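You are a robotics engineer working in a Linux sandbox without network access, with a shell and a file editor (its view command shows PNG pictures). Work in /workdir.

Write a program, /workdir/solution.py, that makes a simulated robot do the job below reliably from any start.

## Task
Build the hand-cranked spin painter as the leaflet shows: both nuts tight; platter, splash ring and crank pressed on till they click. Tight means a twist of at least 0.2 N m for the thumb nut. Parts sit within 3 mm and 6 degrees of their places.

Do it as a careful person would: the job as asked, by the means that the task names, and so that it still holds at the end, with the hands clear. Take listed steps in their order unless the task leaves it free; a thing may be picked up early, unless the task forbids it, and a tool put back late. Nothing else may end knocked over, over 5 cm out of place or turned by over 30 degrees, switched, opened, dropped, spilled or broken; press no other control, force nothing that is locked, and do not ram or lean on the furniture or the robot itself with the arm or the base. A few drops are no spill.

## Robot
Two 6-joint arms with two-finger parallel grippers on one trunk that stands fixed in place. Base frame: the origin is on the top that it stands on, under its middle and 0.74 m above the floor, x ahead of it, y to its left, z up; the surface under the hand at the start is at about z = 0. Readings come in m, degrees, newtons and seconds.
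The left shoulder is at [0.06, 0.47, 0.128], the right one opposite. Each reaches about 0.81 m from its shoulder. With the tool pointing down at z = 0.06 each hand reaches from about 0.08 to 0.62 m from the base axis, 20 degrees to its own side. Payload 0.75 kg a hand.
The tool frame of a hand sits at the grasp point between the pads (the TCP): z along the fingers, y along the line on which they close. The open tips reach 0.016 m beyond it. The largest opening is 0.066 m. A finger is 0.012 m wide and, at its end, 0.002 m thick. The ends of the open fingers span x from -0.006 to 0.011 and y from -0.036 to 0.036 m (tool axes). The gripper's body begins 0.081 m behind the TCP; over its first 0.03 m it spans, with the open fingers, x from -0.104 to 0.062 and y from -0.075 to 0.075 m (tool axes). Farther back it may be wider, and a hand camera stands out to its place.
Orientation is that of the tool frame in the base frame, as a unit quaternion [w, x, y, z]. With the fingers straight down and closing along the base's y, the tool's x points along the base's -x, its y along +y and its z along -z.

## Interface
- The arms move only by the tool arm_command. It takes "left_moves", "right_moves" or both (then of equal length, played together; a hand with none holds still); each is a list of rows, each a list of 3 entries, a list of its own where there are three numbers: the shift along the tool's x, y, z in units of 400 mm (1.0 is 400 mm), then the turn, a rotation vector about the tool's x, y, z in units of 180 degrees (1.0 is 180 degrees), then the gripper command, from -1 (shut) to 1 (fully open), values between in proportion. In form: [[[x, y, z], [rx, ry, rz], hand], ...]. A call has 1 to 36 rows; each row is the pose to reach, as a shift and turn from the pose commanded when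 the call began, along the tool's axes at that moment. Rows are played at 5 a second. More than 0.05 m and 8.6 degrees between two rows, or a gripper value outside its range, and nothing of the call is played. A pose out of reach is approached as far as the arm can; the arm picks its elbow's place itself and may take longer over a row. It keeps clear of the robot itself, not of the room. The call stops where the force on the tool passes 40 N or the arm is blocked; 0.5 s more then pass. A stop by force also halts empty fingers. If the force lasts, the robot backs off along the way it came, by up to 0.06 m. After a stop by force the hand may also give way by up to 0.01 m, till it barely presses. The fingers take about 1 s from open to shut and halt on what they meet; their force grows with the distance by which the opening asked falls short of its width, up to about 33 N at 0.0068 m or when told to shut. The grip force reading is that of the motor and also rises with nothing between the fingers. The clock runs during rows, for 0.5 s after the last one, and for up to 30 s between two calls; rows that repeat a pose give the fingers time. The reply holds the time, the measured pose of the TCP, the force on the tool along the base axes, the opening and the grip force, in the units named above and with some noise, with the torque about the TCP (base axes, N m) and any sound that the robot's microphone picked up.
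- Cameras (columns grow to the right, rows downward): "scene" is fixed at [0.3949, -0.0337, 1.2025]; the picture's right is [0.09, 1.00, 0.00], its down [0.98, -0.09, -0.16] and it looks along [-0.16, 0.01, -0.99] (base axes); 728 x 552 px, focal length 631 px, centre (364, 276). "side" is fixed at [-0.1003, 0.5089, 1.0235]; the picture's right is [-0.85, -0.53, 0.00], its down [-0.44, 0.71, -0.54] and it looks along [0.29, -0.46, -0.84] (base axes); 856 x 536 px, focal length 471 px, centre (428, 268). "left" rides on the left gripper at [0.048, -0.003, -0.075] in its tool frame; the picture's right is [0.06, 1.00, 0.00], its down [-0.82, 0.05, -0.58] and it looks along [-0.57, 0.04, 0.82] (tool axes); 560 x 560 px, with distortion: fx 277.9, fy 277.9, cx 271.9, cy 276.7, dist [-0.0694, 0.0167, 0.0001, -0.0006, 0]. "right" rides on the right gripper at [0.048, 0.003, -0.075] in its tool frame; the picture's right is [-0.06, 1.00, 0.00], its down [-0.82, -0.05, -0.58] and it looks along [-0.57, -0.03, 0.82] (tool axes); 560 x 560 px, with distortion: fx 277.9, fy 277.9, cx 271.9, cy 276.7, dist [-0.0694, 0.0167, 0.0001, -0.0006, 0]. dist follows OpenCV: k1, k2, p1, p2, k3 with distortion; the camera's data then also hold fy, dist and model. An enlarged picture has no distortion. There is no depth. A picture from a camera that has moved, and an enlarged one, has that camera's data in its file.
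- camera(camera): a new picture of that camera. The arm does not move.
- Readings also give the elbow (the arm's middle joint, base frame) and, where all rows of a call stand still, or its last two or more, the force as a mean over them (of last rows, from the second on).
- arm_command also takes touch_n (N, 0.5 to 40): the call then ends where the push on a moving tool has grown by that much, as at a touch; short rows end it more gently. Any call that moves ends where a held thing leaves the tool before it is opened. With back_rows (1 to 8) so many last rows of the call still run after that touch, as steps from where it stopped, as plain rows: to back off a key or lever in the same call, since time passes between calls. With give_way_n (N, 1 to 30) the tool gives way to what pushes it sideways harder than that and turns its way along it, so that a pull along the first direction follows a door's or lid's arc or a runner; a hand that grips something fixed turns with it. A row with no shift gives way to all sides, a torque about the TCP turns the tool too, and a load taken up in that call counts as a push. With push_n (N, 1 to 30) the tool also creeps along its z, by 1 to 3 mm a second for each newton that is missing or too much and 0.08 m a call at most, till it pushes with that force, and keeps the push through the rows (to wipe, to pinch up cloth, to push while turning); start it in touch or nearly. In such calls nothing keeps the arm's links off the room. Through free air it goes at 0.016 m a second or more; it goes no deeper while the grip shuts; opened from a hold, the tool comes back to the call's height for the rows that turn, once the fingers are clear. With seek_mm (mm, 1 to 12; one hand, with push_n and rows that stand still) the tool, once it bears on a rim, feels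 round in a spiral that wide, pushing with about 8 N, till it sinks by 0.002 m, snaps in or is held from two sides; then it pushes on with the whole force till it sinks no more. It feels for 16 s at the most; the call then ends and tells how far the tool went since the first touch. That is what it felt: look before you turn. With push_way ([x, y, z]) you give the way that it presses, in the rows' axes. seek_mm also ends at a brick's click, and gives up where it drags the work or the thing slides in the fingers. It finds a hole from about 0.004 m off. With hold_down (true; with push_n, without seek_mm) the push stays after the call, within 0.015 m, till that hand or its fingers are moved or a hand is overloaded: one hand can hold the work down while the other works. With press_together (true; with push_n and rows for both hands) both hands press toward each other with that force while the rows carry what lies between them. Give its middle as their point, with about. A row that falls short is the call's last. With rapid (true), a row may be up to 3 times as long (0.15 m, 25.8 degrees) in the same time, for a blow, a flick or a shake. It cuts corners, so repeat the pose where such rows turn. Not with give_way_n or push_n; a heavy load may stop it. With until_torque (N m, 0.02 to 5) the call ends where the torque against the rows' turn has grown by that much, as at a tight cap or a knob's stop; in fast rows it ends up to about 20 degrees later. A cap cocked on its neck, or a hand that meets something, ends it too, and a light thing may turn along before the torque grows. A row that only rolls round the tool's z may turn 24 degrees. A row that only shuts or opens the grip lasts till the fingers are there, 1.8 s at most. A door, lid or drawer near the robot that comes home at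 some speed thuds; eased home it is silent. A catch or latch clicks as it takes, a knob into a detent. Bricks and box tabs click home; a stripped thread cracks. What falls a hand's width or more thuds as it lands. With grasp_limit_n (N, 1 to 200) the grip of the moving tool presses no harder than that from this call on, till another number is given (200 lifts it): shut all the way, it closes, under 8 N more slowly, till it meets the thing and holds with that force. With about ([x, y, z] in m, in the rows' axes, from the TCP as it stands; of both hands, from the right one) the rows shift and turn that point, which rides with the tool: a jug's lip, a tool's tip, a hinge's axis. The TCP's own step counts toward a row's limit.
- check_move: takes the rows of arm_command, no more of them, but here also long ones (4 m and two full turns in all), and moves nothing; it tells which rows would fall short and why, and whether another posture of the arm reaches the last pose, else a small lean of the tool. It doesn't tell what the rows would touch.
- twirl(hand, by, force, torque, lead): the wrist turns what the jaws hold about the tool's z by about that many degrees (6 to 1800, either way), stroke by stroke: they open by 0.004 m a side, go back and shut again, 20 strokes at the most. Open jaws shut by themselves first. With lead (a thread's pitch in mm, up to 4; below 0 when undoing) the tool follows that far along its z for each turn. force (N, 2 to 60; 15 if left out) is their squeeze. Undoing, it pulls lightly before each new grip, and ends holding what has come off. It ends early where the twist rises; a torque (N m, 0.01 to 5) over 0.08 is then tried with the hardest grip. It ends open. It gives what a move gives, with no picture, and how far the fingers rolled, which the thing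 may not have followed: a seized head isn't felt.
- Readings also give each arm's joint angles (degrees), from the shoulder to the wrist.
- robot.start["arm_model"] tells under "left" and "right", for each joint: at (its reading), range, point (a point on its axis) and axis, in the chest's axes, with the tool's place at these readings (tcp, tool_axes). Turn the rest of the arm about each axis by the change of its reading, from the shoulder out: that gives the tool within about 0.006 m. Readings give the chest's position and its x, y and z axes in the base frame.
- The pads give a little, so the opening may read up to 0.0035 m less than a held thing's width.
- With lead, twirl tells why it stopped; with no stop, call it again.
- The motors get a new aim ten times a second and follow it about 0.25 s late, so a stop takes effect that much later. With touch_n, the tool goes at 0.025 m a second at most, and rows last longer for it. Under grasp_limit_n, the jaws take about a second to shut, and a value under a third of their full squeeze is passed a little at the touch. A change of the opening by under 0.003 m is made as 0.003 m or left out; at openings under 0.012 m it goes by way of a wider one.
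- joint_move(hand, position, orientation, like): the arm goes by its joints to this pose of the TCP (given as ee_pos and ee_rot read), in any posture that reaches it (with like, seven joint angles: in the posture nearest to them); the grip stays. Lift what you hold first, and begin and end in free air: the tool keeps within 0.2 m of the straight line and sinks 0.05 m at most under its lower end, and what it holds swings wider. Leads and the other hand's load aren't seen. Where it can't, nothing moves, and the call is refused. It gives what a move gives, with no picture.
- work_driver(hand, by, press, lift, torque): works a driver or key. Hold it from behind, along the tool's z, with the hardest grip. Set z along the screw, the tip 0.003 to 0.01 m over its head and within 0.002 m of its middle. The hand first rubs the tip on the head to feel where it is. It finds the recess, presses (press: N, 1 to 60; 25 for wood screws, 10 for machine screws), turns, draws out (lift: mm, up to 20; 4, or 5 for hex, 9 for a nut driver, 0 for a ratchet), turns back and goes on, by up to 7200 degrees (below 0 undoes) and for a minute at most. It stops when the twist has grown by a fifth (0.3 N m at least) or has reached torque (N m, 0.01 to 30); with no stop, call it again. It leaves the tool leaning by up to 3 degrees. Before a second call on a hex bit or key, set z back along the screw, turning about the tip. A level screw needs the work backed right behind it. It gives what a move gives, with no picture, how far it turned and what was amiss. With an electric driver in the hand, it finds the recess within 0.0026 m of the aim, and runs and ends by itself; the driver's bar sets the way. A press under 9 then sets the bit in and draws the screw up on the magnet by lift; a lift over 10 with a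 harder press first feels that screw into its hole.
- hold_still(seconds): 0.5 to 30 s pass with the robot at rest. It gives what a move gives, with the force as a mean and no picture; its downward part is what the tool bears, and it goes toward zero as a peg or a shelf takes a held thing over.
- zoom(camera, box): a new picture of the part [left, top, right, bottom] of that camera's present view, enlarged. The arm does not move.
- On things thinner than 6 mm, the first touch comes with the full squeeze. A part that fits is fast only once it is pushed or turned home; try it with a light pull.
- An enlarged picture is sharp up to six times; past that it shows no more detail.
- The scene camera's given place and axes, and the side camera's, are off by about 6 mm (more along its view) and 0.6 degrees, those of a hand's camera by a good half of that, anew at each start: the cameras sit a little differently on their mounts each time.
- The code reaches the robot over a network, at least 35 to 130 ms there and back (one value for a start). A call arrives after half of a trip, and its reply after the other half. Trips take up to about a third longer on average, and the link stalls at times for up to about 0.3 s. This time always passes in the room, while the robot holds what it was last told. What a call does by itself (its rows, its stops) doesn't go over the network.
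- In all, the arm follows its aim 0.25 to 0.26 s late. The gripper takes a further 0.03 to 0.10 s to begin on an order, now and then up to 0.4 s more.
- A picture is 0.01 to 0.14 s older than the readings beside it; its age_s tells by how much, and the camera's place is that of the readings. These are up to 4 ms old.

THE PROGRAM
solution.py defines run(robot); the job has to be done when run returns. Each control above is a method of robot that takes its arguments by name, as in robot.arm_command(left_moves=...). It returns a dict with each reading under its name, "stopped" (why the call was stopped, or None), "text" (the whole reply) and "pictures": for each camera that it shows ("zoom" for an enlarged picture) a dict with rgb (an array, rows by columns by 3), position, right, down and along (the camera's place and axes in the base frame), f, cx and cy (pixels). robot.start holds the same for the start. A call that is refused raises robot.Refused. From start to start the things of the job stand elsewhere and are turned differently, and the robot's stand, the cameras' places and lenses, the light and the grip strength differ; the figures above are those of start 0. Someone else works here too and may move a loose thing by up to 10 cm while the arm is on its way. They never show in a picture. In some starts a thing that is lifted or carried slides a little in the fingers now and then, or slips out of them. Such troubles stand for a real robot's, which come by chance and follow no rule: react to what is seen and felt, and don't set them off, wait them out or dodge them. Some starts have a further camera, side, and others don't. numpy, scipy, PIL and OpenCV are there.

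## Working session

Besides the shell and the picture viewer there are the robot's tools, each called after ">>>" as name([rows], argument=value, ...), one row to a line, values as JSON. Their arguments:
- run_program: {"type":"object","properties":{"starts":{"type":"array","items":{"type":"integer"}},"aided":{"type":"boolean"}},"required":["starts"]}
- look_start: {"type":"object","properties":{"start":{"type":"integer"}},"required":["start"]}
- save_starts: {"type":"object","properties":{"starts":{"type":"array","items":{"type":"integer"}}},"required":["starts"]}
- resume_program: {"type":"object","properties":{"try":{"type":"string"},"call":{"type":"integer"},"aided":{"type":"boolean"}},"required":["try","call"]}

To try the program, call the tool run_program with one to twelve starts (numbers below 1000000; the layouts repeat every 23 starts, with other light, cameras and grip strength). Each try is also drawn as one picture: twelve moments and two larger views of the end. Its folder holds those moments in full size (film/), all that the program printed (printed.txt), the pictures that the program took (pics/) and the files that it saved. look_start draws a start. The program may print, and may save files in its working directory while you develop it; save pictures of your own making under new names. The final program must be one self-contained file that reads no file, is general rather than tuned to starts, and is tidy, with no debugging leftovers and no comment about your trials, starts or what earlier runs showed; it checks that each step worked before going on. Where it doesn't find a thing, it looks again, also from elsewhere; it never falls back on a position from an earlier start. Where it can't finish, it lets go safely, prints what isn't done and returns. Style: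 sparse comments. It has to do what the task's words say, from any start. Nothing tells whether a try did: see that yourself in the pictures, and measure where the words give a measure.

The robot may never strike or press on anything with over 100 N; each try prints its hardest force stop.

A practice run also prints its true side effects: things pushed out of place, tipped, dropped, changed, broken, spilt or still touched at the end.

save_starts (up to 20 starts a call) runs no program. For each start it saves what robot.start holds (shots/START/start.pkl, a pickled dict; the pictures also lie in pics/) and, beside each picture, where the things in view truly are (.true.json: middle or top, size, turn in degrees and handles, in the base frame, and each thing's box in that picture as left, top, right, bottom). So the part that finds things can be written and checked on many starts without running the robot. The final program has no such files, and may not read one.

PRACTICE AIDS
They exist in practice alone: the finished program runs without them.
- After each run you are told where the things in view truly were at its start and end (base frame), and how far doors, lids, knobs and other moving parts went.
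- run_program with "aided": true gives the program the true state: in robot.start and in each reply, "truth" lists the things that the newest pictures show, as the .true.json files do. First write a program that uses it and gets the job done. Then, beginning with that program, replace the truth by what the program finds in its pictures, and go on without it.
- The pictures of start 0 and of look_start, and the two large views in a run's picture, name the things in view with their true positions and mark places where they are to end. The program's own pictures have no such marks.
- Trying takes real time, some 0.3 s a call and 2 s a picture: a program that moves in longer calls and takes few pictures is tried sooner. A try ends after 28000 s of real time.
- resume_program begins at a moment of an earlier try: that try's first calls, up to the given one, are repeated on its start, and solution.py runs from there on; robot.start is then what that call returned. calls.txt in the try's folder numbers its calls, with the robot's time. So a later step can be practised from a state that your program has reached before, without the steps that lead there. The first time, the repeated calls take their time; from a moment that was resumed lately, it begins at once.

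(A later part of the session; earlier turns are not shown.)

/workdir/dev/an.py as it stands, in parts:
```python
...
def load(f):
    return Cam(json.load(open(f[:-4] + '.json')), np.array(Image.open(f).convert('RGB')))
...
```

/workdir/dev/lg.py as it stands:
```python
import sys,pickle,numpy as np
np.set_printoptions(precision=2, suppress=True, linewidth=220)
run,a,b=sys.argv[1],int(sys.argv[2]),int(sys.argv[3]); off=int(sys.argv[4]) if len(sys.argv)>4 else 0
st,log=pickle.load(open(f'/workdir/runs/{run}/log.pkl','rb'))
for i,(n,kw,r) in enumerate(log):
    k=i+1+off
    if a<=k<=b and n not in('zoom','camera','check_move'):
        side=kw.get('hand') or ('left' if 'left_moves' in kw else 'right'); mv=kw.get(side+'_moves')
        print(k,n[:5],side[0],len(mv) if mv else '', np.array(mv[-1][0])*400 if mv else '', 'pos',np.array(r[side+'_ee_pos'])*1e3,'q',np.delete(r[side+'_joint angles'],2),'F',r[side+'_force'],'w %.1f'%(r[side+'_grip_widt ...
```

```bash
cd /workdir; awk '$1>=316 && $1<=380' runs/035_start0/dbg.txt | cut -c1-150;  awk '$1>=484 && $1<=504' runs/035_start0/dbg.txt | cut -c1-150
```

```text
 316    approach [1.12 1.02 9.52] [1.8 0.1 1.8]
 317    approach [0.8  0.61 4.75] [1.1 1.  2.5]
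 318    approach [0.49 0.25 2.54] [1.8 0.4 1.8]
 319    approach [ 0.13 -0.09 -0.2 ] [1.8 0.6 1.6]
 320 grasp width 0.0177 0.02 33.3
 322       fit 34 feel pic 110 (-0.70 -0.38 0.76 | 0.08 -0.19 0.02) 0.73
 322 feel axle collar (0.81 0.42 -0.62 | 0.13 -0.16 -0.00) 0.73 width 0.0177
 322    carry (83.11 348.56 42.21 | 1.32 0.58 103.73)
 324       fit 35 feel pic 111 (-0.01 0.00 0.01 | 0.03 -0.09 0.01) 0.71
 324 feel axle collar (-0.01 0.00 -0.01 | 0.06 0.08 0.00) 0.71 width 0.0177
 324    carry (2.36 -0.15 -2.79 | -0.44 0.17 0.02)
 325       fit 36 track pic 112 (0.34 0.01 0.00 | 0.00 0.00 0.01) 0.69
 326    approach [ 3.14  2.64 14.93] [0.1 1.2 2.4]
 327    approach [ 2.69  0.88 10.01] [1.1 2.4 1.3]
 328    approach [-0.54  0.52  5.4 ] [0.3 3.3 1. ]
 329    approach [-0.62  0.56  2.8 ] [1.  3.6 1.5]
 330    approach [-0.5   1.1   1.91] [1.6 3.  0.8]
 331    approach [ 0.56 -0.08  0.62] [-2.9 -5.2 -0.5]
 332    lower [1.   0.76 6.84] [ 0.  -0.6  2.4]
 333    lower [ 1.13 -0.28  4.41] [-1.5 -8.  -0.8]
 334    lower [ 1.08 -0.32  4.4 ] [ -3.3 -12.7   1.2]
 335    lower [ 1.21 -0.26  4.41] [ -2.3 -12.5   3. ]
 336       fit 37 feel pic 113 (0.04 0.01 0.05 | 0.11 -0.11 0.02) 0.68
 336 feel axle collar (0.04 -0.02 -0.04 | 0.14 0.08 -0.00) 0.68 width 0.0177
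 336 peck [0. 0.] (1.25 -0.24 28.96 | 0.19 -0.33 -0.03) 0.0 [ -2.3 -12.5   3. ]
 338    approach [1.87 0.73 5.62] [ 2.  10.7 -0.6]
 339    approach [ 1.23 -0.02  4.22] [ 2.9  9.4 -0.7]
 340    approach [-1.16  0.69  2.42] [ 3.1  9.8 -0.1]
 341    approach [0.67 0.44 0.63] [ 3.   9.8 -0.2]
 343    approach [-0.93  2.73 11.02] [1.5 8.4 1.5]
 344    approach [-1.58  0.78  4.71] [ 2.6 10.2 -0.2]
 345    approach [0.14 0.58 2.35] [2.6 9.1 0.2]
 346    approach [ 0.26 -0.78 -0.58] [ 3.4 11.1 -0.4]
 348    approach [-1.21  3.08 11.73] [1.6 6.7 0.8]
 349    approach [-1.07  0.2   4.82] [ 2.5 10.2 -0.4]
 350    approach [ 1.05 -0.08  2.05] [2.6 9.2 0.1]
 351    approach [ 1.08 -0.45 -0.36] [2.4 9.4 0.7]
 352    lower [1.   0.83 7.13] [-2.4 -9.1 -0.8]
 353    lower [0.41 1.96 7.14] [1.4 5.8 0.7]
 354    lower [-0.43  1.39  5.94] [3.2 8.  0.7]
 355    lower [-1.23 -0.4   5.42] [ 3.9 10.3  1.3]
 356    lower [-1.1   0.19  5.25] [2.2 7.8 5.1]
 357       fit 38 feel pic 114 (0.00 0.06 -0.01 | -0.03 0.05 -0.01) 0.74
 357 feel axle collar (-0.01 -0.06 0.01 | -0.05 -0.04 -0.00) 0.74 width 0.018
 357 peck [-0.25  0.  ] (-1.34 0.24 29.74 | 0.41 -0.23 0.55) 0.8 [2.2 7.8 5.1]
 360    approach [0.4  1.88 7.03] [2.3 9.7 0.1]
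 361    approach [1.8  0.45 5.55] [ 1.7 10.2  0.4]
 362    approach [ 0.67 -1.35  0.02] [ 3.1 11.   0.1]
 364    approach [1.28 0.96 8.44] [2.2 9.  0.2]
 365    approach [0.57 0.19 4.66] [2.5 9.8 0. ]
 366    approach [0.5  0.96 3.86] [2.2 8.3 0.2]
 367    approach [0.42 1.01 3.85] [2.2 8.2 1.5]
 368    approach [ 0.09 -0.08  0.74] [ 2.9  8.6 -0.4]
 369    lower [0.02 0.19 5.45] [2.6 8.4 0.3]
 370    lower [-0.04  0.03  4.96] [2.7 9.4 3.4]
 371       fit 39 feel pic 115 (0.01 0.00 0.02 | 0.04 -0.14 0.01) 0.71
 371 feel axle collar (0.01 -0.00 -0.02 | 0.08 0.12 0.00) 0.71 width 0.018
 371 peck [0. 0.] (-0.04 0.03 29.48 | 0.96 -0.60 0.64) 0.7 [2.7 9.4 3.4]
 373    approach [0.24 0.54 5.95] [2.6 9.6 0.6]
 374    approach [0.28 0.62 3.85] [3.  9.3 0.2]
 375    approach [0.17 0.99 3.09] [2.3 7.3 1.5]
 376    approach [-0.03  0.09  0.77] [2.9 9.  0.3]
 377    lower [-0.02  0.31  5.77] [2.2 8.  0.4]
 378    lower [0.09 0.51 5.17] [2.7 8.2 3.9]
 379       fit 40 feel pic 116 (0.02 -0.00 0.03 | 0.02 -0.18 0.01) 0.73
 379 feel axle collar (0.02 -0.01 -0.02 | 0.06 0.17 0.00) 0.73 width 0.018
 379 peck [-0.25 -1.25] (-0.14 -0.74 29.70 | 0.87 -0.75 0.64) 0.9 [2.7 8.2 3.9]
 484       fit 53 track pic 145 (0.18 0.08 0.00 | 0.00 0.00 0.02) 0.78
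 485    approach [ 1.63  3.06 16.17] [-3.7 -9.3 -1. ]
 486    approach [ 2.23  1.45 10.15] [ 4.8 10.   1. ]
 487    approach [ 1.6  -0.38  5.85] [ 4.8 10.6  0.3]
 488    approach [-0.16  1.    5.83] [ 4.   9.7 -0.3]
 489    approach [0.27 1.14 4.45] [ 4.9  8.2 -0.2]
 490    approach [-0.43  0.7   1.25] [ 4.7 10.   0. ]
 491    approach [0.36 0.26 0.36] [ 4.1 10.4  0. ]
 492    lower [ 0.36 -1.    4.83] [ 6.  11.6 -0.1]
 493    lower [ 0.29 -0.5   3.27] [4.8 8.1 0.7]
 494    lower [0.45 0.46 2.27] [3.  7.7 0.6]
 495    lower [ 0.15  0.04 -0.33] [4.5 7.5 1.5]
 496       fit 54 feel pic 146 (-0.00 0.01 0.03 | 0.05 -0.06 -0.01) 0.79
 496 feel axle collar (0.01 0.01 -0.03 | -0.06 -0.04 0.00) 0.79 width 0.0177
 496 peck [0. 0.] (0.15 0.06 24.21 | 0.09 -0.05 -0.13) -4.8 [4.5 7.5 1.5]
 497    lower [-0.15 -0.36 18.52] [3.9 8.1 0. ]
 498    lower [-0.17 -0.23 14.39] [2.6 6.8 1.5]
 499    lower [ 0.03  0.24 10.66] [-3.3 -9.2 -0.9]
 500    lower [0.14 0.55 7.44] [1.4 3.6 1.1]
 501    lower [0.25 0.39 2.91] [1.9 3.8 1.6]
 502    lower [0.2  0.2  1.21] [0.9 3.8 1.6]
 503    lower [ 0.11  0.19 -0.29] [2.2 4.2 2.8]
 504       fit 55 feel pic 147 (-0.00 -0.02 -0.06 | -0.14 0.13 0.03) 0.63
 504 feel axle collar (-0.02 -0.02 0.06 | 0.18 0.08 -0.00) 0.63 width 0.0177
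 504 sunk 1.0 (0.26 0.23 0.65 | 0.57 -0.25 -0.32) -0.2 [2.2 4.2 2.8]
```

```bash
cd /workdir; for s in 0 1; do awk '/==== seat 2/,0' runs/035_start$s/dbg.txt | grep '====\|peck\|TROUBLE\|plan\|sunk\|wiggled' | sed 's/plan [a-z ]*\[[^]]*\]/plan/' | cut -c1-135; done | head -170
```

```text
 508 ==== seat 2 axle collar real 522 clock 479.3
 508 plan direct left 1.5 0.9 0.5 [-87.  42.  65.  -8.  74. -56.] [-67.  47.  54.  -9.  80. -67.]
 536 peck [0. 0.] (-0.23 0.16 23.74 | 0.76 0.42 0.60) -5.1 [ 3.5 -8.8  0.6]
 543 sunk 1.0 (-0.21 -0.06 0.52 | 0.34 0.33 0.18) -0.4 [ 1.7 -5.9  2. ]
 547 ==== seat 3 small gear real 559 clock 517.4
 547 plan direct right 1.6 0.6 0.9 [ 55.  -6. 139.  11.  47. -87.] [71. 47. 49. -2. 75. -1.]
 591 peck [0. 0.] (0.46 -0.35 21.01 | 0.69 -0.33 -0.30) 0.2 [3.2 9.1 4.3]
 599 peck [-0.5   0.25] (-0.41 0.60 21.28 | 0.56 -0.23 -0.07) 0.5 [3.2 9.9 4.7]
 619 peck [-0.75 -0.75] (-0.48 -1.21 16.79 | -0.02 -0.19 0.00) -4.2 [3.7 8.9 0.8]
 624 sunk 1.0 (-0.53 -1.50 1.21 | 0.38 -0.35 0.14) 0.4 [3.  6.4 1.7]
 628 ==== seat 4 medium gear real 632 clock 590.8
 628 plan direct right 0.2 0.0 0.2 [101.   6. 123.  -2.  52. -34.] [ 70.  45.  52.  -2.  83. -40.]
 656 peck [0. 0.] (0.64 -0.65 16.71 | -0.06 -0.40 -0.39) -4.1 [3.8 7.2 0.8]
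 662 sunk 1.0 (0.49 -0.70 0.95 | -0.15 -0.37 -0.43) 0.2 [ -3.7 -10.6  -0.3]
 666 ==== seat 5 large gear real 679 clock 630.3
 666 plan direct right 0.1 0.0 0.1 [  9.  10. 117.  -3.  53.   2.] [67. 29. 82. -2. 70. 24.]
 694 peck [0. 0.] (0.18 -0.36 16.40 | 0.46 -0.10 -0.19) -4.2 [0.7 3.4 0.2]
 699 sunk 1.0 (0.12 -0.08 1.42 | 0.69 -0.29 -0.14) 1.1 [ 0.2  3.2 -0.2]
 703 ==== seat 6 long spacer real 722 clock 663.9
 703 plan direct left 3.6 1.8 1.8 [-86.  47.  54.  -1.  55.   2.] [-55.  -3. 131. -13.  30.  29.]
 728 peck [0. 0.] (0.85 -0.26 57.33 | 1.24 0.12 -0.18) -0.4 [-0.3  0.6  6.9]
 737 peck [-0.5  0. ] (-0.36 0.28 57.65 | 0.70 -0.56 -0.31) -0.2 [-1.2  1.5  5.2]
 746 peck [-0.5 -1. ] (0.90 -1.90 58.14 | 0.09 -1.23 -0.30) 0.4 [ 2.5 -0.1  6.9]
 755 peck [-0.75 -0.75] (0.30 -2.50 58.18 | -1.01 -2.33 -0.51) 0.7 [ 0.  -0.5  8.4]
 777 peck [-0.75 -0.75] (-0.12 -0.62 58.03 | -0.07 -2.19 -0.38) 0.4 [ 1.  -0.8  6.5]
 787 peck [0.5  1.25] (0.95 1.14 53.56 | 0.04 -2.41 -0.39) -4.0 [-1.5  3.8 -0.5]
 794 sunk 1.0 (1.29 1.44 30.83 | -0.95 -2.83 -0.61) 30.4 [-1.3  0.1  4.9]
 795 wiggled 0.8 (0.57 1.56 29.46 | -0.58 -2.84 -0.79) [ 1.6 -1.3  0.1]
 797 sunk 1.0 (0.46 1.63 28.47 | -0.65 -2.75 -0.78) 28.0 [-0.5  0.4  6.6]
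 798 wiggled 1.0 (-1.78 3.97 25.72 | -0.04 -2.55 -0.81) [ 1.  -0.8 -0.9]
 800 sunk 1.0 (-1.58 3.85 22.74 | -0.10 -2.48 -0.84) 22.2 [-0.4  2.5  5.7]
 801 wiggled 1.3 (-4.08 6.57 19.45 | 0.69 -2.23 -1.22) [-0.5 -1.2 -1.5]
 803 sunk 1.0 (-3.88 6.63 17.30 | 0.38 -2.40 -1.14) 16.8 [-2.3  2.2  5.2]
 804 wiggled 1.0 (-6.85 8.86 12.95 | 1.11 -2.08 -1.29) [-1.2 -0.6 -1.3]
 806 sunk 1.0 (-6.76 8.62 11.21 | 0.87 -2.07 -1.10) 10.6 [-2.1  2.5  5. ]
 807 wiggled 1.5 (-9.37 11.80 7.44 | 1.87 -1.65 -1.32) [-0.7 -1.4 -1.3]
 809 sunk 1.0 (-9.14 10.95 5.11 | 0.97 -1.85 -1.30) 4.5 [0.  2.2 3.1]
 809 TROUBLE the long spacer does not go down
 841 plan direct left 3.8 2.0 1.9 [-90.  50.  48.  11.  60. -35.] [-49.  -1. 129. -24.  39.  70.]
 876 peck [0. 0.] (0.84 -0.16 57.70 | 0.16 -0.65 0.19) -0.2 [-4.8  7.4  5.8]
 887 peck [-0.5  0. ] (0.84 0.04 52.03 | -0.30 -0.63 -0.04) -5.8 [0.4 1.2 1.9]
 891 sunk 1.0 (0.91 0.22 43.12 | -0.23 -1.11 -0.06) 42.3 [-2.7  3.5  7.5]
 892 wiggled 0.8 (0.44 1.67 40.53 | 0.54 -1.16 -0.12) [-0.4  0.5  0.5]
 901 sunk 1.0 (0.74 1.09 12.83 | -0.58 -2.15 0.52) 12.3 [ 2.  -0.4  6.8]
 902 wiggled 1.0 (-0.25 2.32 11.56 | -0.15 -2.10 0.34) [-0.9  1.4 -1.4]
 904 sunk 1.0 (-0.53 2.58 8.84 | -0.24 -1.99 0.12) 8.2 [-1.2 -0.3  6.9]
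 905 wiggled 1.3 (-1.40 5.46 6.10 | 0.38 -1.90 -0.09) [ 0.1  0.7 -0.5]
 907 sunk 1.0 (-1.72 3.35 3.76 | -0.91 -2.11 0.21) 3.2 [0.4 1.6 4.3]
 908 wiggled 1.0 (-3.01 5.10 1.99 | -0.39 -2.01 0.06) [-0.6  0.2 -0.5]
 910 sunk 1.0 (-2.86 4.63 1.15 | -0.90 -2.15 0.07) 0.6 [ 1.4 -2.1  1.5]
 914 ==== seat 7 long spacer real 1173 clock 907.7
 914 plan direct right 0.0 0.0 0.0 [  9. -10. 141.  -3.  50.  -4.] [63. 20. 97. -2. 64.  2.]
 941 peck [0. 0.] (0.35 -0.35 52.79 | 0.78 -0.39 0.01) -5.0 [0.4 0.9 1.1]
 945 sunk 1.0 (0.35 -0.29 43.61 | 0.73 -0.40 0.02) 42.8 [-1.  -0.1 10.8]
 946 wiggled 0.8 (0.71 -1.09 42.91 | 0.55 -0.31 0.13) [-1.1 -0.2 -1.2]
 954 sunk 1.0 (0.55 -0.65 16.74 | 1.41 -0.73 0.17) 16.0 [-0.8  2.7  3.5]
 955 wiggled 1.0 (0.32 -1.09 14.97 | 1.29 -0.67 0.58) [ 0.5  1.8 -1.1]
 960 sunk 1.0 (0.33 -0.54 2.58 | 1.60 -0.93 0.44) 1.9 [-0.7  4.2  3.8]
 964 ==== seat 8 bridge plate real 1280 clock 967.3
 964 plan direct left 0.0 0.0 0.0 [-58.  43.  62.   0.  71.  30.] [-68.  25.  85.   0.  66.  18.]
1001 peck [0. 0.] (0.22 0.57 17.82 | -0.88 -0.37 0.33) -3.5 [-1.7  3.2 -2.1]
1004 sunk 1.5 (0.14 1.42 7.81 | -0.31 -0.42 0.47) 7.4 [-0.1 -1.1  3.4]
1005 wiggled 0.8 (-0.09 2.20 2.56 | 0.19 -0.55 0.32) [ 0.1  1.3 -4.2]
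1008 sunk 1.5 (-0.44 1.94 1.72 | 0.25 -0.45 0.23) 1.1 [-1.6  4.  -3.8]
1012 ==== seat 9 washer real 1359 clock 1015.5
1012 plan direct left 8.8 4.6 4.2 [-60.  56.  40.  11.  63. -35.] [-56.  -9. 133. -10.  33.  22.]
1038 peck [0. 0.] (0.73 0.46 14.74 | -0.90 -0.78 0.43) -0.0 [-1.5  5.5 13.1]
1046 peck [-0.5  -0.25] (-0.61 -0.48 15.33 | -1.46 -1.63 0.69) 0.8 [-0.9  3.1  7.6]
1064 peck [-0.5   0.75] (0.31 0.61 10.80 | -1.47 -2.16 0.89) -3.7 [ 0.9 -0.7  1.6]
1066 sunk 5.5 (-0.33 0.86 6.02 | -2.11 -2.31 0.97) 1.2 [0.8 0.5 3.7]
1070 ==== seat 10 washer real 1444 clock 1065.0
1070 plan direct right 5.0 2.1 3.0 [  48.   34.   79.  -13.   63. -111.] [ 66.  24.  87.  -7.  79. -24.]
1097 peck [0. 0.] (-0.01 -0.55 10.99 | 1.27 0.03 -0.01) -3.7 [ 0.1 -1.4  2.8]
1100 sunk 5.5 (0.01 -0.59 5.36 | 1.56 -1.76 0.24) 0.3 [ 1.6 -0.5  3.2]
1104 ==== seat 11 thumb nut real 1492 clock 1099.1
1104 plan direct left 4.4 3.0 1.5 [-44.  37.  74.   0.  64. 142.] [-59.   1. 118.   0.  57.  27.]
1146 peck [0. 0.] (-0.05 1.06 7.63 | -0.17 -0.19 -0.12) -5.3 [2.  1.  2.5]
1149 TROUBLE the thumb nut is not seen on its post
1167 plan relay [80.0 90.0 0.0 | -87.8 tilt 0.0] right 2.3 0.8 0.0 [ 39.  30.  87.  -3.  63. -47.] [88. 50. 50. -2. 80. 27.]
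1190 plan direct left 1.5 0.0 1.5 [-89.  16. 110.   0.  49.  -3.] [ -59.    1.  118.    0.   57. -124.]
1194 TROUBLE the place of the thumb nut is not seen
1212 plan direct left 2.4 0.5 2.0 [-89.  16. 110.   0.  49.  89.] [-59.   1. 118.   0.  57. -94.]
1215 TROUBLE the place of the thumb nut is not seen
1233 plan direct left 3.3 0.8 2.5 [ -89.   16.  110.    0.   49. -121.] [-59.   1. 118.   0.  57. -34.]
1236 TROUBLE the place of the thumb nut is not seen
1237 ==== seat 12 thumb nut real 1660 clock 1232.5
1237 plan direct right 1.7 0.1 1.6 [88. 51. 50. -2. 81. 29.] [ 63.  17.  96.  -2.  68. -27.]
1261 peck [0. 0.] (0.63 1.51 11.84 | 0.25 -0.99 -1.51) -0.9 [0.1 2.9 8.8]
1271 peck [0. 0.] (-0.12 -0.35 9.66 | -0.62 -0.95 -2.70) -3.1 [0.5 0.8 2.2]
1309 TROUBLE the thumb nut is not seen on its post
1417 plan direct right 2.7 0.9 1.8 [ 58.  18. 109.  -2.  55. -30.] [ 64.  16.  97.  -2.  68. 124.]
1422 TROUBLE the thumb nut was not where it had been seen
1530 plan direct right 3.6 1.4 2.2 [ 58.  18. 109.  -2.  55. -60.] [64. 16. 97. -2. 68. 94.]
1535 TROUBLE the thumb nut was not where it had been seen
1643 plan direct right 5.3 2.9 2.4 [ 58.  18. 109.  -2.  55. -30.] [64. 16. 97. -2. 68. 34.]
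1648 TROUBLE the thumb nut was not where it had been seen
1649 ==== seat 13 splash tub real 2149 clock 1591.8
1649 plan direct left 0.1 0.0 0.1 [-43.   2. 130.   0.  43.  -0.] [-65.  14.  99.   0.  62. -53.]
1678 peck [0. 0.] (0.29 -0.21 3.98 | 0.63 0.20 -0.01) -4.3 [-1.4  5.4 -1.9]
1680 sunk 1.0 (-0.16 -0.05 0.71 | 0.43 0.08 -0.08) 0.2 [ 1.7 -3.1  0.5]
1684 ==== seat 14 platter real 2180 clock 1624.4
1718 plan direct left 0.0 0.0 0.0 [  3. -15. 146.   1.  44. -41.] [-66.  13.  96.   0.  67.  21.]
1743 peck [0. 0.] (0.35 -1.25 9.54 | -0.21 -0.11 -0.42) -0.6 [ 1.9 -3.7  9.3]
1760 peck [0.   0.25] (-0.30 0.36 5.30 | -0.93 -0.68 -0.22) -4.2 [ 2.1 -2.1  1.2]
1762 sunk 1.0 (0.03 0.37 1.17 | -1.10 -0.85 -0.26) 1.1 [ 0.7 -0.7  4.4]
1774 ==== seat 15 small blank canvas real 2307 clock 1693.9
1774 plan direct left 0.7 0.0 0.7 [-95. -14. 149.  -0.  41. -27.] [-66.  12.  96.   0.  68.  21.]
1812 peck [0. 0.] (0.05 -0.45 7.02 | -0.50 -0.32 0.20) -4.1 [ 3.  -2.2  0.8]
1815 sunk 1.0 (-0.37 -0.00 0.22 | -0.90 -0.51 0.20) -0.2 [ 1.4 -1.9  1.5]
1819 ==== seat 16 splash ring real 2358 clock 1731.4
1819 plan direct left 1.2 0.0 1.2 [-12.  34.  78.   0.  64.   1.] [-62.   3. 103.   0.  70. -65.]
1846 peck [0. 0.] (0.69 -0.59 2.82 | -2.00 -1.09 0.08) -0.5 [ 1.4 -0.2  4.5]
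1853 peck [-0.25  0.25] (-0.77 -0.03 0.67 | -0.78 -0.96 -0.06) -3.9 [ 1.1 -1.7  2.7]
1867 ==== seat 17 crank real 2509 clock 1778.2
1867 plan relay [350.0 -225.0 0.0 | 180.0 tilt 0.0] right 20.3 13.0 7.2 [   8.   29.  107.   52.   69. -122.] [ 23.   5. 136.  61.  42.
1888 plan direct right 0.1 0.0 0.1 [ 41.  17. 109.  -3.  55.  42.] [ 68.  29.  75.  -2.  77. -21.]
1927 peck [0. 0.] (0.21 0.97 11.80 | 0.29 -0.37 0.48) -0.1 [ -3.9 -11.4   6.3]
1942 peck [ 0.   -0.25] (0.14 0.12 7.94 | 0.72 -0.40 0.28) -3.9 [-0.9 -5.1 -0.5]
1948 sunk 1.0 (0.17 -0.19 1.99 | 0.31 -0.53 0.43) 1.1 [ -4.2 -11.3   3.7]
 169 ==== seat 2 axle collar real 218 clock 213.0
 169 plan direct right 0.9 0.4 0.4 [ 73. -13. 150.   1.  53.   3.] [61. 45. 58.  2. 87.  6.]
 202 peck [0. 0.] (0.16 0.03 24.55 | 0.22 0.03 0.22) -4.4 [4.7 6.1 0.7]
 210 sunk 1.0 (0.47 0.39 1.33 | 0.62 0.07 0.04) 0.4 [-2.2 -7.1  0.2]
 214 ==== seat 3 small gear real 266 clock 255.8
 214 plan direct right 3.7 1.8 1.9 [ 61.  -0. 134.   4.  26.  -3.] [65. 45. 56.  5. 60. -6.]
 250 peck [0. 0.] (0.32 0.05 16.46 | 0.26 -0.18 0.80) -4.4 [ 5.3 12.  -0.3]
 256 sunk 1.0 (0.94 0.54 0.67 | 0.79 -0.35 1.00) -0.1 [3.6 7.7 1.3]
 260 ==== seat 4 medium gear real 311 clock 297.3
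 260 plan direct right 1.0 0.4 0.6 [  7.  11. 116.   1.  43.   5.] [65. 43. 57. -1. 70. 19.]
 288 peck [0. 0.] (0.44 -0.49 15.09 | -0.35 -0.11 0.18) -5.7 [3.  7.3 1.1]
 294 sunk 1.0 (0.39 -0.47 0.49 | 0.03 -0.37 0.38) -0.3 [4.6 9.8 1.3]
 298 ==== seat 5 large gear real 354 clock 333.1
 298 plan direct right 0.1 0.0 0.1 [ 37.  18. 106.   1.  57.  -4.] [ 61.  35.  71.   1.  74. -24.]
 324 peck [0. 0.] (-0.69 0.51 20.85 | -0.10 0.03 0.57) -0.1 [2.6 6.5 4.1]
 341 peck [ 0.25 -0.25] (0.72 0.41 15.21 | 0.19 -0.07 0.49) -5.6 [3.6 9.3 0.8]
 347 sunk 1.0 (0.40 0.30 -0.12 | 0.74 -0.33 0.53) -0.4 [-1.2 -1.3  2.4]
 351 ==== seat 6 long spacer real 414 clock 378.2
 351 plan direct left 0.0 0.0 0.0 [-82.  42.  62.  -3.  75.   5.] [-48.  12. 110.  -3.  57.  -6.]
 379 peck [0. 0.] (-0.65 -0.06 53.15 | -0.91 -0.49 -0.15) -4.7 [ 1.3 -0.8  2.5]
 384 sunk 1.0 (-0.05 -0.75 43.42 | -1.07 -0.56 -0.07) 42.7 [ 1.2 -1.5 10.5]
 385 wiggled 0.8 (-0.97 -0.35 41.65 | -0.79 -0.28 -0.01) [0.  0.7 0.2]
 394 TROUBLE the long spacer is not seen in the fingers
 426 plan direct left 0.0 0.0 0.0 [-82.  42.  62.  -3.  75. -25.] [-49.  11. 110.  -3.  57.  24.]
 450 peck [0. 0.] (-0.38 -0.04 57.99 | -1.07 -0.72 -0.38) 0.2 [-1.  -0.5  7.5]
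 458 peck [0.75 0.  ] (1.53 -0.13 58.82 | -1.80 -1.32 -0.39) 1.3 [ 2.6 -0.2  8.4]
 467 peck [0.25 0.75] (1.67 -0.15 58.87 | -2.54 -2.15 -0.59) 1.5 [ 3.8 -2.8  5.7]
 478 peck [0. 1.] (-0.53 1.37 58.55 | -0.69 -0.57 -0.18) 0.7 [1.2 0.2 5.3]
 492 peck [ 0. -1.] (-0.27 -0.37 58.23 | -1.28 -1.21 -0.31) 0.6 [ 0.2 -1.1  9.4]
 500 peck [ 0.25 -1.5 ] (0.66 -1.68 58.86 | -1.80 -1.82 -0.14) 1.4 [ 2.5 -2.   6.9]
 508 peck [0.75 1.  ] (0.52 0.12 58.84 | -2.39 -2.47 -0.27) 1.5 [ 2.2 -1.9  5.7]
 521 peck [-1.75 -0.25] (-1.31 -0.18 54.00 | -0.89 -0.53 -0.22) -3.8 [ 0.2 -1.1  2.5]
 535 sunk 1.0 (-1.10 -0.24 1.48 | -1.22 -0.40 -0.25) 0.7 [ 1.6 -1.4  1.9]
 539 ==== seat 7 long spacer real 645 clock 557.8
 539 plan direct right 0.0 0.0 0.0 [ -2. -12. 143.   2.  49.   2.] [56. 23. 93.  1. 65.  1.]
 567 peck [0. 0.] (0.36 -0.21 53.23 | 0.67 -0.60 0.43) -4.6 [1.9 2.9 2. ]
 582 sunk 1.0 (0.12 -0.02 0.97 | 1.27 -1.03 0.47) 0.3 [2.  1.1 1.7]
 586 ==== seat 8 bridge plate real 715 clock 604.2
 586 plan direct left 0.9 0.5 0.4 [-50.  45.  58. -10.  67.  38.] [-58.  25.  86.  -9.  59.  33.]
 621 peck [0. 0.] (-0.03 -0.66 18.69 | -0.68 -0.91 0.06) -3.0 [-0.3 -1.3  0. ]
 627 sunk 1.5 (-0.48 -0.41 4.41 | -1.51 -0.88 0.09) 7.6 [-5.   8.6  5.1]
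 628 wiggled 0.8 (-1.63 0.60 0.32 | -0.92 -0.72 0.06) [-0.6  0.5 -4. ]
 629 sunk 1.5 (-1.66 -0.43 0.36 | 0.26 -0.25 -0.02) -0.3 [-0.6  0.5 -4. ]
 633 ==== seat 9 washer real 801 clock 651.8
 633 plan direct left 7.8 3.8 4.1 [-50.  52.  48.  10.  63. -42.] [-43.  -0. 124. -19.  39.  41.]
 656 peck [0. 0.] (-0.15 -0.03 15.89 | -0.85 -0.54 -0.53) 1.1 [-0.7  0.4  5.3]
 664 peck [0.75 0.25] (1.23 -0.41 16.27 | -1.57 -1.45 -0.09) 1.7 [0.9 0.3 6.2]
 678 peck [0. 1.] (0.40 1.21 16.20 | -2.35 -2.14 -0.33) 1.9 [-1.8  1.5  7.4]
 698 peck [-0.75 -0.75] (-0.76 -0.50 15.61 | -0.16 -0.03 -0.70) 0.6 [-7.1  7.7  7.4]
 709 peck [-1.25  1.  ] (-0.95 0.86 10.65 | -0.80 -0.89 -0.72) -4.1 [ 0.4 -0.9  3.2]
 712 sunk 5.5 (-1.21 0.94 5.67 | -0.83 -0.81 -0.54) 0.4 [0.1 0.1 3.8]
```

```bash
cd /workdir; awk '($1>=1762 && $1<=1774) || ($1>=1846 && $1<=1867) || ($1>=1942 && $1<=1958)' runs/035_start0/dbg.txt | grep -v approach | cut -c1-150;  awk '$1>=1107' runs/035_start1/dbg.txt | grep -v approach | cut -c1-190 | head -60
```

```text
1762       fit 260 feel pic 652 (-0.01 0.01 0.01 | 0.01 0.04 0.04) 0.77
1762 feel platter (0.01 -0.01 -0.01 | 0.04 0.01 -0.04) 0.77 width 0.0319
1762 sunk 1.0 (0.03 0.37 1.17 | -1.10 -0.85 -0.26) 1.1 [ 0.7 -0.7  4.4]
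1763    press 6 (-0.12 0.65 0.49 | -0.17 -0.32 -0.26) [-1.1  2.8  7.3]
1764    press 10 (-0.25 0.81 0.31 | -0.07 -0.27 -0.26) [-1.8  0.4 12.4]
1765    press 14 (-0.29 0.87 0.12 | -0.12 -0.09 -0.19) [-0.7  1.7 15.7]
1766    press 18 (-0.29 0.88 0.03 | -0.11 -0.08 -0.29) [ 0.4 -0.3 19.1]
1767    press 22 (-0.49 0.99 -0.18 | -0.06 -0.05 -0.30) [ 0.6 -1.6 23.7]
1768    press 26 (-0.40 1.01 -0.36 | -0.04 -0.05 -0.29) [ 1.3 -1.6 27.5]
1769    [arm_command] heard: snap
1769    press 30 (-0.31 0.63 -1.08 | -0.08 -0.06 -0.10) [ 1.6 -2.6 31.5]
1770    relieved (0.22 1.34 -0.26 | -0.05 -0.17 0.00) [-1.1  2.2 -1.2]
1773       fit 261 track pic 653 (0.22 0.31 0.00 | 0.00 0.00 0.02) 0.68
1774       fit 262 check pic 654 (-0.36 0.02 0.07 | -0.18 -0.02 -0.18) 0.76
1774 check platter (-0.36 0.02 0.07 | -0.18 -0.02 -0.18) 0.76 excess 0.2
1774 ==== seat 15 small blank canvas real 2307 clock 1693.9
1774 plan small blank canvas [55.4 278.0 0.0 | 20.5 tilt 0.0] direct left 0.7 0.0 0.7 [-95. -14. 149.  -0.  41. -27.] [-66.  12.  96.   0.  68.  21.]
1846       fit 279 feel pic 671 (-0.08 -0.26 0.74 | -0.90 -0.10 -0.03) 0.87
1846 feel splash ring (0.06 -0.26 -0.74 | 0.90 -0.08 0.00) 0.87 width 0.002
1846 peck [0. 0.] (0.69 -0.59 2.82 | -2.00 -1.09 0.08) -0.5 [ 1.4 -0.2  4.5]
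1850    lower [-0.25 -0.48  4.08] [ 1.4 -3.   2.3]
1851    lower [-0.21 -0.65  2.39] [ 1.5 -0.8  2.4]
1852    lower [-0.64 -0.48 -0.05] [ 1.1 -1.7  2.7]
1853       fit 280 feel pic 672 (0.13 0.20 -0.78 | 0.76 -0.14 0.02) 0.85
1853 feel splash ring (-0.11 0.21 0.78 | -0.75 -0.16 0.00) 0.85 width 0.002
1853 peck [-0.25  0.25] (-0.77 -0.03 0.67 | -0.78 -0.96 -0.06) -3.9 [ 1.1 -1.7  2.7]
1854    press 6 (-0.99 0.39 -0.00 | -0.10 -0.11 0.16) [-1.8  1.3  6. ]
1855    press 10 (-0.86 0.28 -0.38 | -0.11 0.01 0.17) [ 1.3 -0.8 11.5]
1856    press 14 (-0.97 0.46 -1.19 | -0.02 0.05 0.07) [-0.4  1.3 13.7]
1857    press 18 (-0.95 0.27 -1.28 | -0.08 0.11 0.13) [-1.   0.8 19. ]
1858    press 22 (-0.96 0.28 -1.38 | -0.07 0.12 0.13) [-1.2  2.4 22.8]
1859    press 26 (-0.97 0.20 -1.47 | -0.07 0.12 0.13) [-0.5  0.4 28.4]
1860    press 30 (-0.97 0.21 -1.47 | -0.09 0.11 0.13) [-0.4  0.2 29.7]
1861    press 34 (-0.92 0.19 -1.65 | -0.12 0.08 -0.06) [-0.9  0.6 33.1]
1862    press 37 (-1.01 0.10 -1.64 | -0.13 0.08 -0.16) [-0.1 -1.5 38.9]
1863    relieved (-0.22 -0.01 -0.18 | -0.24 0.03 0.03) [ 0.  -0.5  2.6]
1863 NO CLICK
1866       fit 281 track pic 673 (0.07 -0.19 0.00 | 0.00 0.00 -0.06) 0.62
1867       fit 282 check pic 674 (0.14 0.93 0.31 | 0.08 -0.03 -0.00) 0.83
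1867 check splash ring (0.14 0.93 0.31 | 0.08 -0.03 -0.00) 0.83 excess 0.4
1867 ==== seat 17 crank real 2509 clock 1778.2
1867 plan crank [370.9 -245.5 12.0 | 12.4 tilt 90.0] relay [350.0 -225.0 0.0 | 180.0 tilt 0.0] right 20.3 13.0 7.2 [   8.   29.  107.   52.   69. -122
1942       fit 296 feel pic 685 (-0.01 0.01 0.00 | -0.01 0.07 -0.02) 0.72
1942 feel crank (-0.01 0.01 -0.00 | -0.07 0.01 0.02) 0.72 width 0.0229
1942 peck [ 0.   -0.25] (0.14 0.12 7.94 | 0.72 -0.40 0.28) -3.9 [-0.9 -5.1 -0.5]
1943    lower [-0.19 -0.45  2.52] [1.9 3.2 1. ]
1944    lower [-0.07 -0.33  1.51] [-1.  -3.7  2.4]
1945    lower [-0.15 -0.48  1.1 ] [-2.8 -8.1  1. ]
1946    lower [-0.07 -0.43  1.11] [-2.8 -8.6  3.1]
1947    lower [ 0.01 -0.24  1.  ] [ -4.2 -11.3   3.7]
1948       fit 297 feel pic 686 (0.01 -0.07 -0.01 | -0.26 -0.02 0.04) 0.69
1948 feel crank (0.07 -0.01 0.01 | 0.02 0.25 -0.05) 0.69 width 0.0229
1948 sunk 1.0 (0.17 -0.19 1.99 | 0.31 -0.53 0.43) 1.1 [ -4.2 -11.3   3.7]
1949    press 6 (-0.38 -1.35 1.43 | 0.04 -0.24 0.22) [-1.1 -1.5  6.3]
1950    press 10 (-0.37 -1.56 1.24 | 0.01 -0.19 0.19) [ 0.5  2.1 11.8]
1951    press 14 (-0.39 -1.73 1.14 | 0.16 -0.17 0.23) [ 1.5  4.7 17.1]
1952    press 18 (-0.48 -1.71 1.12 | 0.22 -0.19 0.14) [ 1.1  1.  20.4]
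1953    [arm_command] heard: snap
1953    press 22 (-0.14 -1.65 0.13 | 0.29 -0.23 0.21) [ 1.2  4.2 23.4]
1954    relieved (-0.04 -1.55 0.23 | 0.32 -0.24 0.20) [0.3 1.9 1.7]
1957       fit 298 track pic 687 (0.54 2.16 0.00 | 0.00 0.00 -0.52) 0.65
1958       fit 299 check pic 688 (-0.30 -1.49 -0.51 | 1.74 0.27 0.31) 0.63
1958 check crank (-0.30 -1.49 -0.51 | 1.74 0.27 0.31) 0.63 excess -0.1
1107       fit 218 check pic 262 (-0.22 1.06 0.02 | 0.06 0.00 -0.00) 0.84
1107 check splash tub (-0.22 1.06 0.02 | 0.06 0.00 -0.00) 0.84 excess 0.1
1107 ==== seat 14 platter real 1924 clock 1241.1
1107 plan platter [407.9 459.8 0.0 | 68.7 tilt 0.0] direct left 0.0 0.0 0.0 [ -0.  10. 118.  -3.  52.  18.] [-58.  19.  87.  -3.  73.  34.]
1109       fit 219 track pic 263 (-0.22 -0.06 0.00 | 0.00 0.00 -0.03) 0.70
1110       fit 220 sight pic 264 (-0.37 0.31 0.00 | 0.00 0.00 -4.00) 0.51
1110 sight (-0.37 0.31 0.00 | 0.00 0.00 -4.00) 0.51
1112       fit 221 inspect pic 265 (0.48 -0.17 0.00 | 0.00 0.00 0.56) 0.46
1112 inspect platter [408.4 459.6 0.0 | 69.3 tilt 0.0] 0.46 1.00
1119 grasp width 0.0317 0.0334 32.8
1120    [arm_command] stopped in row 4 (left hand): the held thing left the tool; the commanded pose is now the measured one
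1120 TROUBLE the platter has left the fingers
1125 find_work (0.09 -0.08 0.00 | 0.00 0.00 -0.08) 0.80 0.80
1140 plan platter [397.1 448.9 0.0 | 29.4 tilt 0.0] direct left 0.0 0.0 0.0 [ -2.   8. 120.  -3.  51. -34.] [-57.  19.  87.  -3.  73. -56.]
1142       fit 222 track pic 282 (-0.05 -0.10 0.00 | 0.00 0.00 0.03) 0.76
1143       fit 223 sight pic 283 (0.02 0.08 0.00 | 0.00 0.00 -2.67) 0.62
1143 sight (0.02 0.08 0.00 | 0.00 0.00 -2.67) 0.62
1145       fit 224 inspect pic 284 (1.27 -0.83 0.00 | 0.00 0.00 2.06) 0.35
1145 inspect platter [398.4 448.1 0.0 | 31.5 tilt 0.0] 0.35 1.00
1145 TROUBLE the platter was not where it had been seen
1148 find_work (0.04 0.09 0.00 | 0.00 0.00 -0.03) 0.80 0.80
1163 plan platter [397.1 448.9 0.0 | 28.8 tilt 0.0] direct left 0.9 0.0 0.8 [ -3.   8. 120.  -3.  51.  56.] [-58.  18.  88.  -3.  72. 124.]
1165       fit 225 track pic 301 (-0.06 -0.14 0.00 | 0.00 0.00 0.04) 0.70
1166       fit 226 sight pic 302 (-0.14 0.17 0.00 | 0.00 0.00 -1.33) 0.58
1166 sight (-0.14 0.17 0.00 | 0.00 0.00 -1.33) 0.58
1168       fit 227 inspect pic 303 (1.19 -0.57 0.00 | 0.00 0.00 2.80) 0.42
1168 inspect platter [398.3 448.3 0.0 | 31.6 tilt 0.0] 0.42 1.00
1176 grasp width 0.0346 0.0334 33.4
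1178       fit 228 feel pic 304 (-0.78 -2.73 4.12 | 0.09 0.25 -3.09) 0.13
1178       fit 229 feel pic 304 (-6.85 5.87 2.33 | 4.24 1.97 -0.32) 0.30
1178       fit 230 feel pic 304 (-7.08 7.44 2.75 | 0.54 0.46 -0.42) 0.29
1178 feel platter (8.62 -2.73 -2.23 | -0.58 4.65 0.25) 0.30 width 0.0346
1178 TROUBLE the platter is not seen in the fingers
1180       fit 231 feel pic 305 (-0.47 -2.88 4.17 | -0.43 -0.20 -1.72) 0.16
1180       fit 232 feel pic 305 (-6.79 6.80 2.61 | 6.46 4.38 0.14) 0.21
1180       fit 233 feel pic 305 (-7.10 7.41 2.77 | 0.48 0.41 -0.17) 0.28
1180 feel platter (10.08 -2.10 -2.66 | 0.09 0.62 0.16) 0.28 width 0.0346
1180    carry (-2.96 -0.92 -29.75 | 2.43 -0.81 179.60)
1182       fit 234 feel pic 306 (1.23 1.68 4.09 | 2.61 1.92 1.40) 0.14
1182       fit 235 feel pic 306 (6.29 -6.17 1.96 | -3.64 -2.71 -0.13) 0.34
1182       fit 236 feel pic 306 (6.43 -5.61 -1.20 | 4.76 2.77 3.02) 0.25
1182 feel platter (8.53 -2.09 -2.08 | 0.40 4.52 0.16) 0.34 width 0.0346
1182 TROUBLE the platter is not seen in the fingers
1182 GAVE UP
1184       fit 237 feel pic 307 (0.79 2.68 4.22 | 0.18 -0.30 -1.41) 0.15
1184       fit 238 feel pic 307 (3.41 -5.84 -2.97 | 0.31 -0.17 -3.32) 0.24
1184       fit 239 feel pic 307 (7.05 -7.35 -0.27 | 0.04 -0.23 0.27) 0.23
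1184 feel platter (-1.96 -2.01 -4.21 | 0.38 -0.02 1.40) 0.15 width 0.0346
1184    carry (-1.30 -1.30 -23.10 | -0.10 -0.66 -0.08)
1186       fit 240 feel pic 308 (2.88 -0.88 2.22 | -0.48 0.04 4.07) 0.14
1186       fit 241 feel pic 308 (6.27 -6.07 1.79 | -3.35 -2.54 -0.18) 0.34
1186       fit 242 feel pic 308 (6.39 -5.65 -1.21 | 4.60 2.85 3.01) 0.28
1186 feel platter (8.45 -2.10 -1.91 | 0.38 4.18 0.21) 0.34 width 0.0346
1186 Traceback (most recent call last):
  File "solution.py", line 1918, in run
    try: ws.persist(SEATS[k])
         ~~~~~~~~~~^^^^^^^^^^
  File "solution.py", line 1834, in persist
    raise Failed(f"the {seat.kind.name} could not be fitted")
<run_path>.Failed: the platter could not be fitted
```

View /workdir/runs/035_start1/film.png

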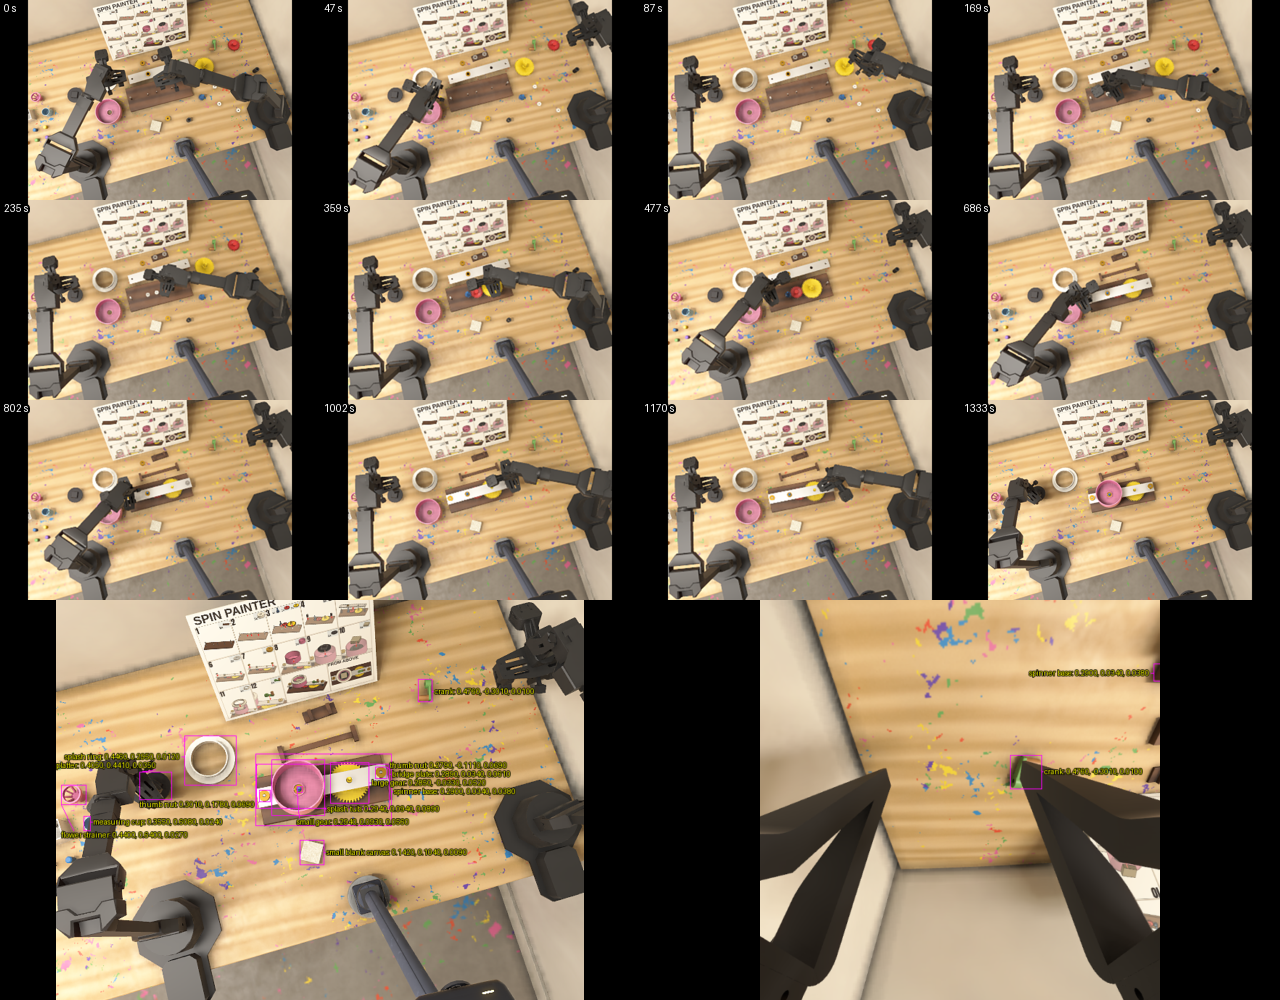

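```bash
cd /workdir; python - <<'EOF'
import pickle,glob
for r in ['035_start0','035_start1','025_start1']:
    st,log=pickle.load(open(f'runs/{r}/log.pkl','rb'))
    for i,(n,kw,x) in enumerate(log):
        if 'heard' in x or 'heard' in x['text']: print(r,i+1,n,x.get('heard'))
st,log=pickle.load(open(f'runs/035_start0/log.pkl','rb'))
print(log[1855][2]['text'])
EOF
python dev/lg.py 035_start0 1850 1865; ls v | head -50; cat runs/035_start0/printed.txt | tail -5
```

```text
035_start0 1769 arm_command snap
035_start0 1953 arm_command snap
025_start1 974 arm_command snap
time: 1767.4
left_ee_pos: [0.2361, 0.1373, 0.1386]
left_ee_rot: [0.021, -0.027, 0.999, -0.028]
left_force: [-0.4, 1.3, 13.7]
left_ft_torque: [-0.24, -0.07, 0.04]
left_grip_width: 0.002
left_grasp_force: 32.7
left_joint angles: [62.5, 3.0, 0.0, 103.7, -0.8, 69.3, 65.8]
left_elbow: [0.0949, 0.4032, 0.4241]
right_ee_pos: [0.3621, -0.4175, 0.2471]
right_ee_rot: [0.009, 0.017, 1.0, -0.023]
right_force: [-0.6, -0.4, -0.1]
right_ft_torque: [0.02, 0.0, -0.01]
right_grip_width: 0.0661
right_grasp_force: 0.1
right_joint angles: [11.6, -10.3, 0.0, 97.8, -2.8, 92.0, 13.4]
right_elbow: [0.065, -0.4691, 0.434]
left joints allow a turn about the tool's z of: [240.0, -110.0]
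chest position: [0.0001, 0.0001, 0.1283]
chest axes: [[1.0, 0.0, 0.0001], [0.0, 1.0, 0.0001], [-0.0001, -0.0001, 1.0]]
1850 arm_c l 1 [ 0.05 -0.2   4.61] pos [236.2 137.1 144.5] q [ 62.8   2.3 103.6  -1.4  69.3  66.2] F [1.4, -3.0, 2.3] w 2.0 
1851 arm_c l 1 [0.28 0.49 2.91] pos [236.2 137.  142.7] q [ 62.8   2.3 104.   -1.4  68.7  66.2] F [1.5, -0.8, 2.4] w 2.0 
1852 arm_c l 1 [0.3  0.63 2.64] pos [235.8 137.1 140.2] q [ 62.8   2.3 104.5  -1.4  68.2  66.2] F [1.1, -1.7, 2.7] w 2.0 
1854 arm_c l 3 [-2.48  2.2   5.19] pos [235.9 137.3 139.8] q [ 62.6   2.9 103.7  -0.9  69.3  66. ] F [-1.8, 1.3, 6.0] w 2.0 
1855 arm_c l 3 [0.87 1.73 3.98] pos [236.1 137.2 139.4] q [ 62.5   3.  103.7  -0.8  69.3  65.9] F [1.3, -0.8, 11.5] w 2.0 
1856 arm_c l 3 [0.57 1.25 3.74] pos [236.1 137.3 138.6] q [ 62.5   3.  103.7  -0.8  69.3  65.8] F [-0.4, 1.3, 13.7] w 2.0 
1857 arm_c l 3 [0.83 1.54 4.12] pos [236.1 137.2 138.5] q [ 62.5   3.1 103.7  -0.7  69.2  65.8] F [-1.0, 0.8, 19.0] w 2.0 
1858 arm_c l 3 [0.68 1.18 3.43] pos [236.1 137.2 138.4] q [ 62.5   3.1 103.7  -0.7  69.2  65.8] F [-1.2, 2.4, 22.8] w 2.0 
1859 arm_c l 3 [0.7  1.36 3.42] pos [236.1 137.1 138.3] q [ 62.5   3.1 103.7  -0.7  69.2  65.8] F [-0.5, 0.4, 28.4] w 2.0 
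1860 arm_c l 3 [0.71 1.26 3.41] pos [236.1 137.1 138.3] q [ 62.5   3.1 103.8  -0.7  69.2  65.8] F [-0.4, 0.2, 29.7] w 2.0 
1861 arm_c l 3 [0.71 1.37 3.31] pos [236.3 137.1 138.1] q [ 62.5   3.1 103.8  -0.7  69.1  65.6] F [-0.9, 0.6, 33.1] w 2.0 
1862 arm_c l 3 [0.49 1.   2.67] pos [236.3 137.  138.1] q [ 62.5   3.1 103.8  -0.7  69.1  65.5] F [-0.1, -1.5, 38.9] w 2.0 
1863 arm_c l 4 [ -7.04 -13.21 -38.46] pos [236.9 137.  139.5] q [ 62.4   3.  103.6  -0.7  69.2  65.6] F [0.0, -0.5, 2.6] w 2.0 
1864 arm_c l 2 [0. 0. 0.] pos [237.3 137.3 139.7] q [ 62.4   3.  103.6  -0.9  69.3  65.6] F [-0.3, 1.5, -0.4] w 15.1 
1865 arm_c l 3 [ -2.7   -4.58 -33.89] pos [238.7 136.1 167.2] q [62.3  2.6 98.6 -0.9 75.6 65.6] F [-0.9, 0.2, -3.3] w 15.1 
a.png
b.png
f.png
m1.png
m2.png
m3.png
q1.png
s0.png
s1.png
s2.png
z1.png
z2.png
z3.png
thumb nut: the thumb nut was not where it had been seen
thumb nut: the thumb nut was not where it had been seen
thumb nut: the thumb nut was not where it had been seen
GAVE UP 12
done 1883.8 2726
```

```bash
cd /workdir; python -c "
from PIL import Image; import glob
for f in sorted(glob.glob('v/*.png'))+sorted(glob.glob('pics/*'))[:20]:
    try: print(f, Image.open(f).size)
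    except Exception as e: print(f)
"; find runs -name '*.png' | grep -v film.png | head -20
```

```text
v/a.png (1470, 1040)
v/b.png (1680, 1120)
v/f.png (1560, 1040)
v/m1.png (1800, 1816)
v/m2.png (1950, 1560)
v/m3.png (1950, 1560)
v/q1.png (1456, 1104)
v/s0.png (1500, 1140)
v/s1.png (1500, 1140)
v/s2.png (1500, 1140)
v/z1.png (1456, 1104)
v/z2.png (1120, 1120)
v/z3.png (1120, 1120)
```

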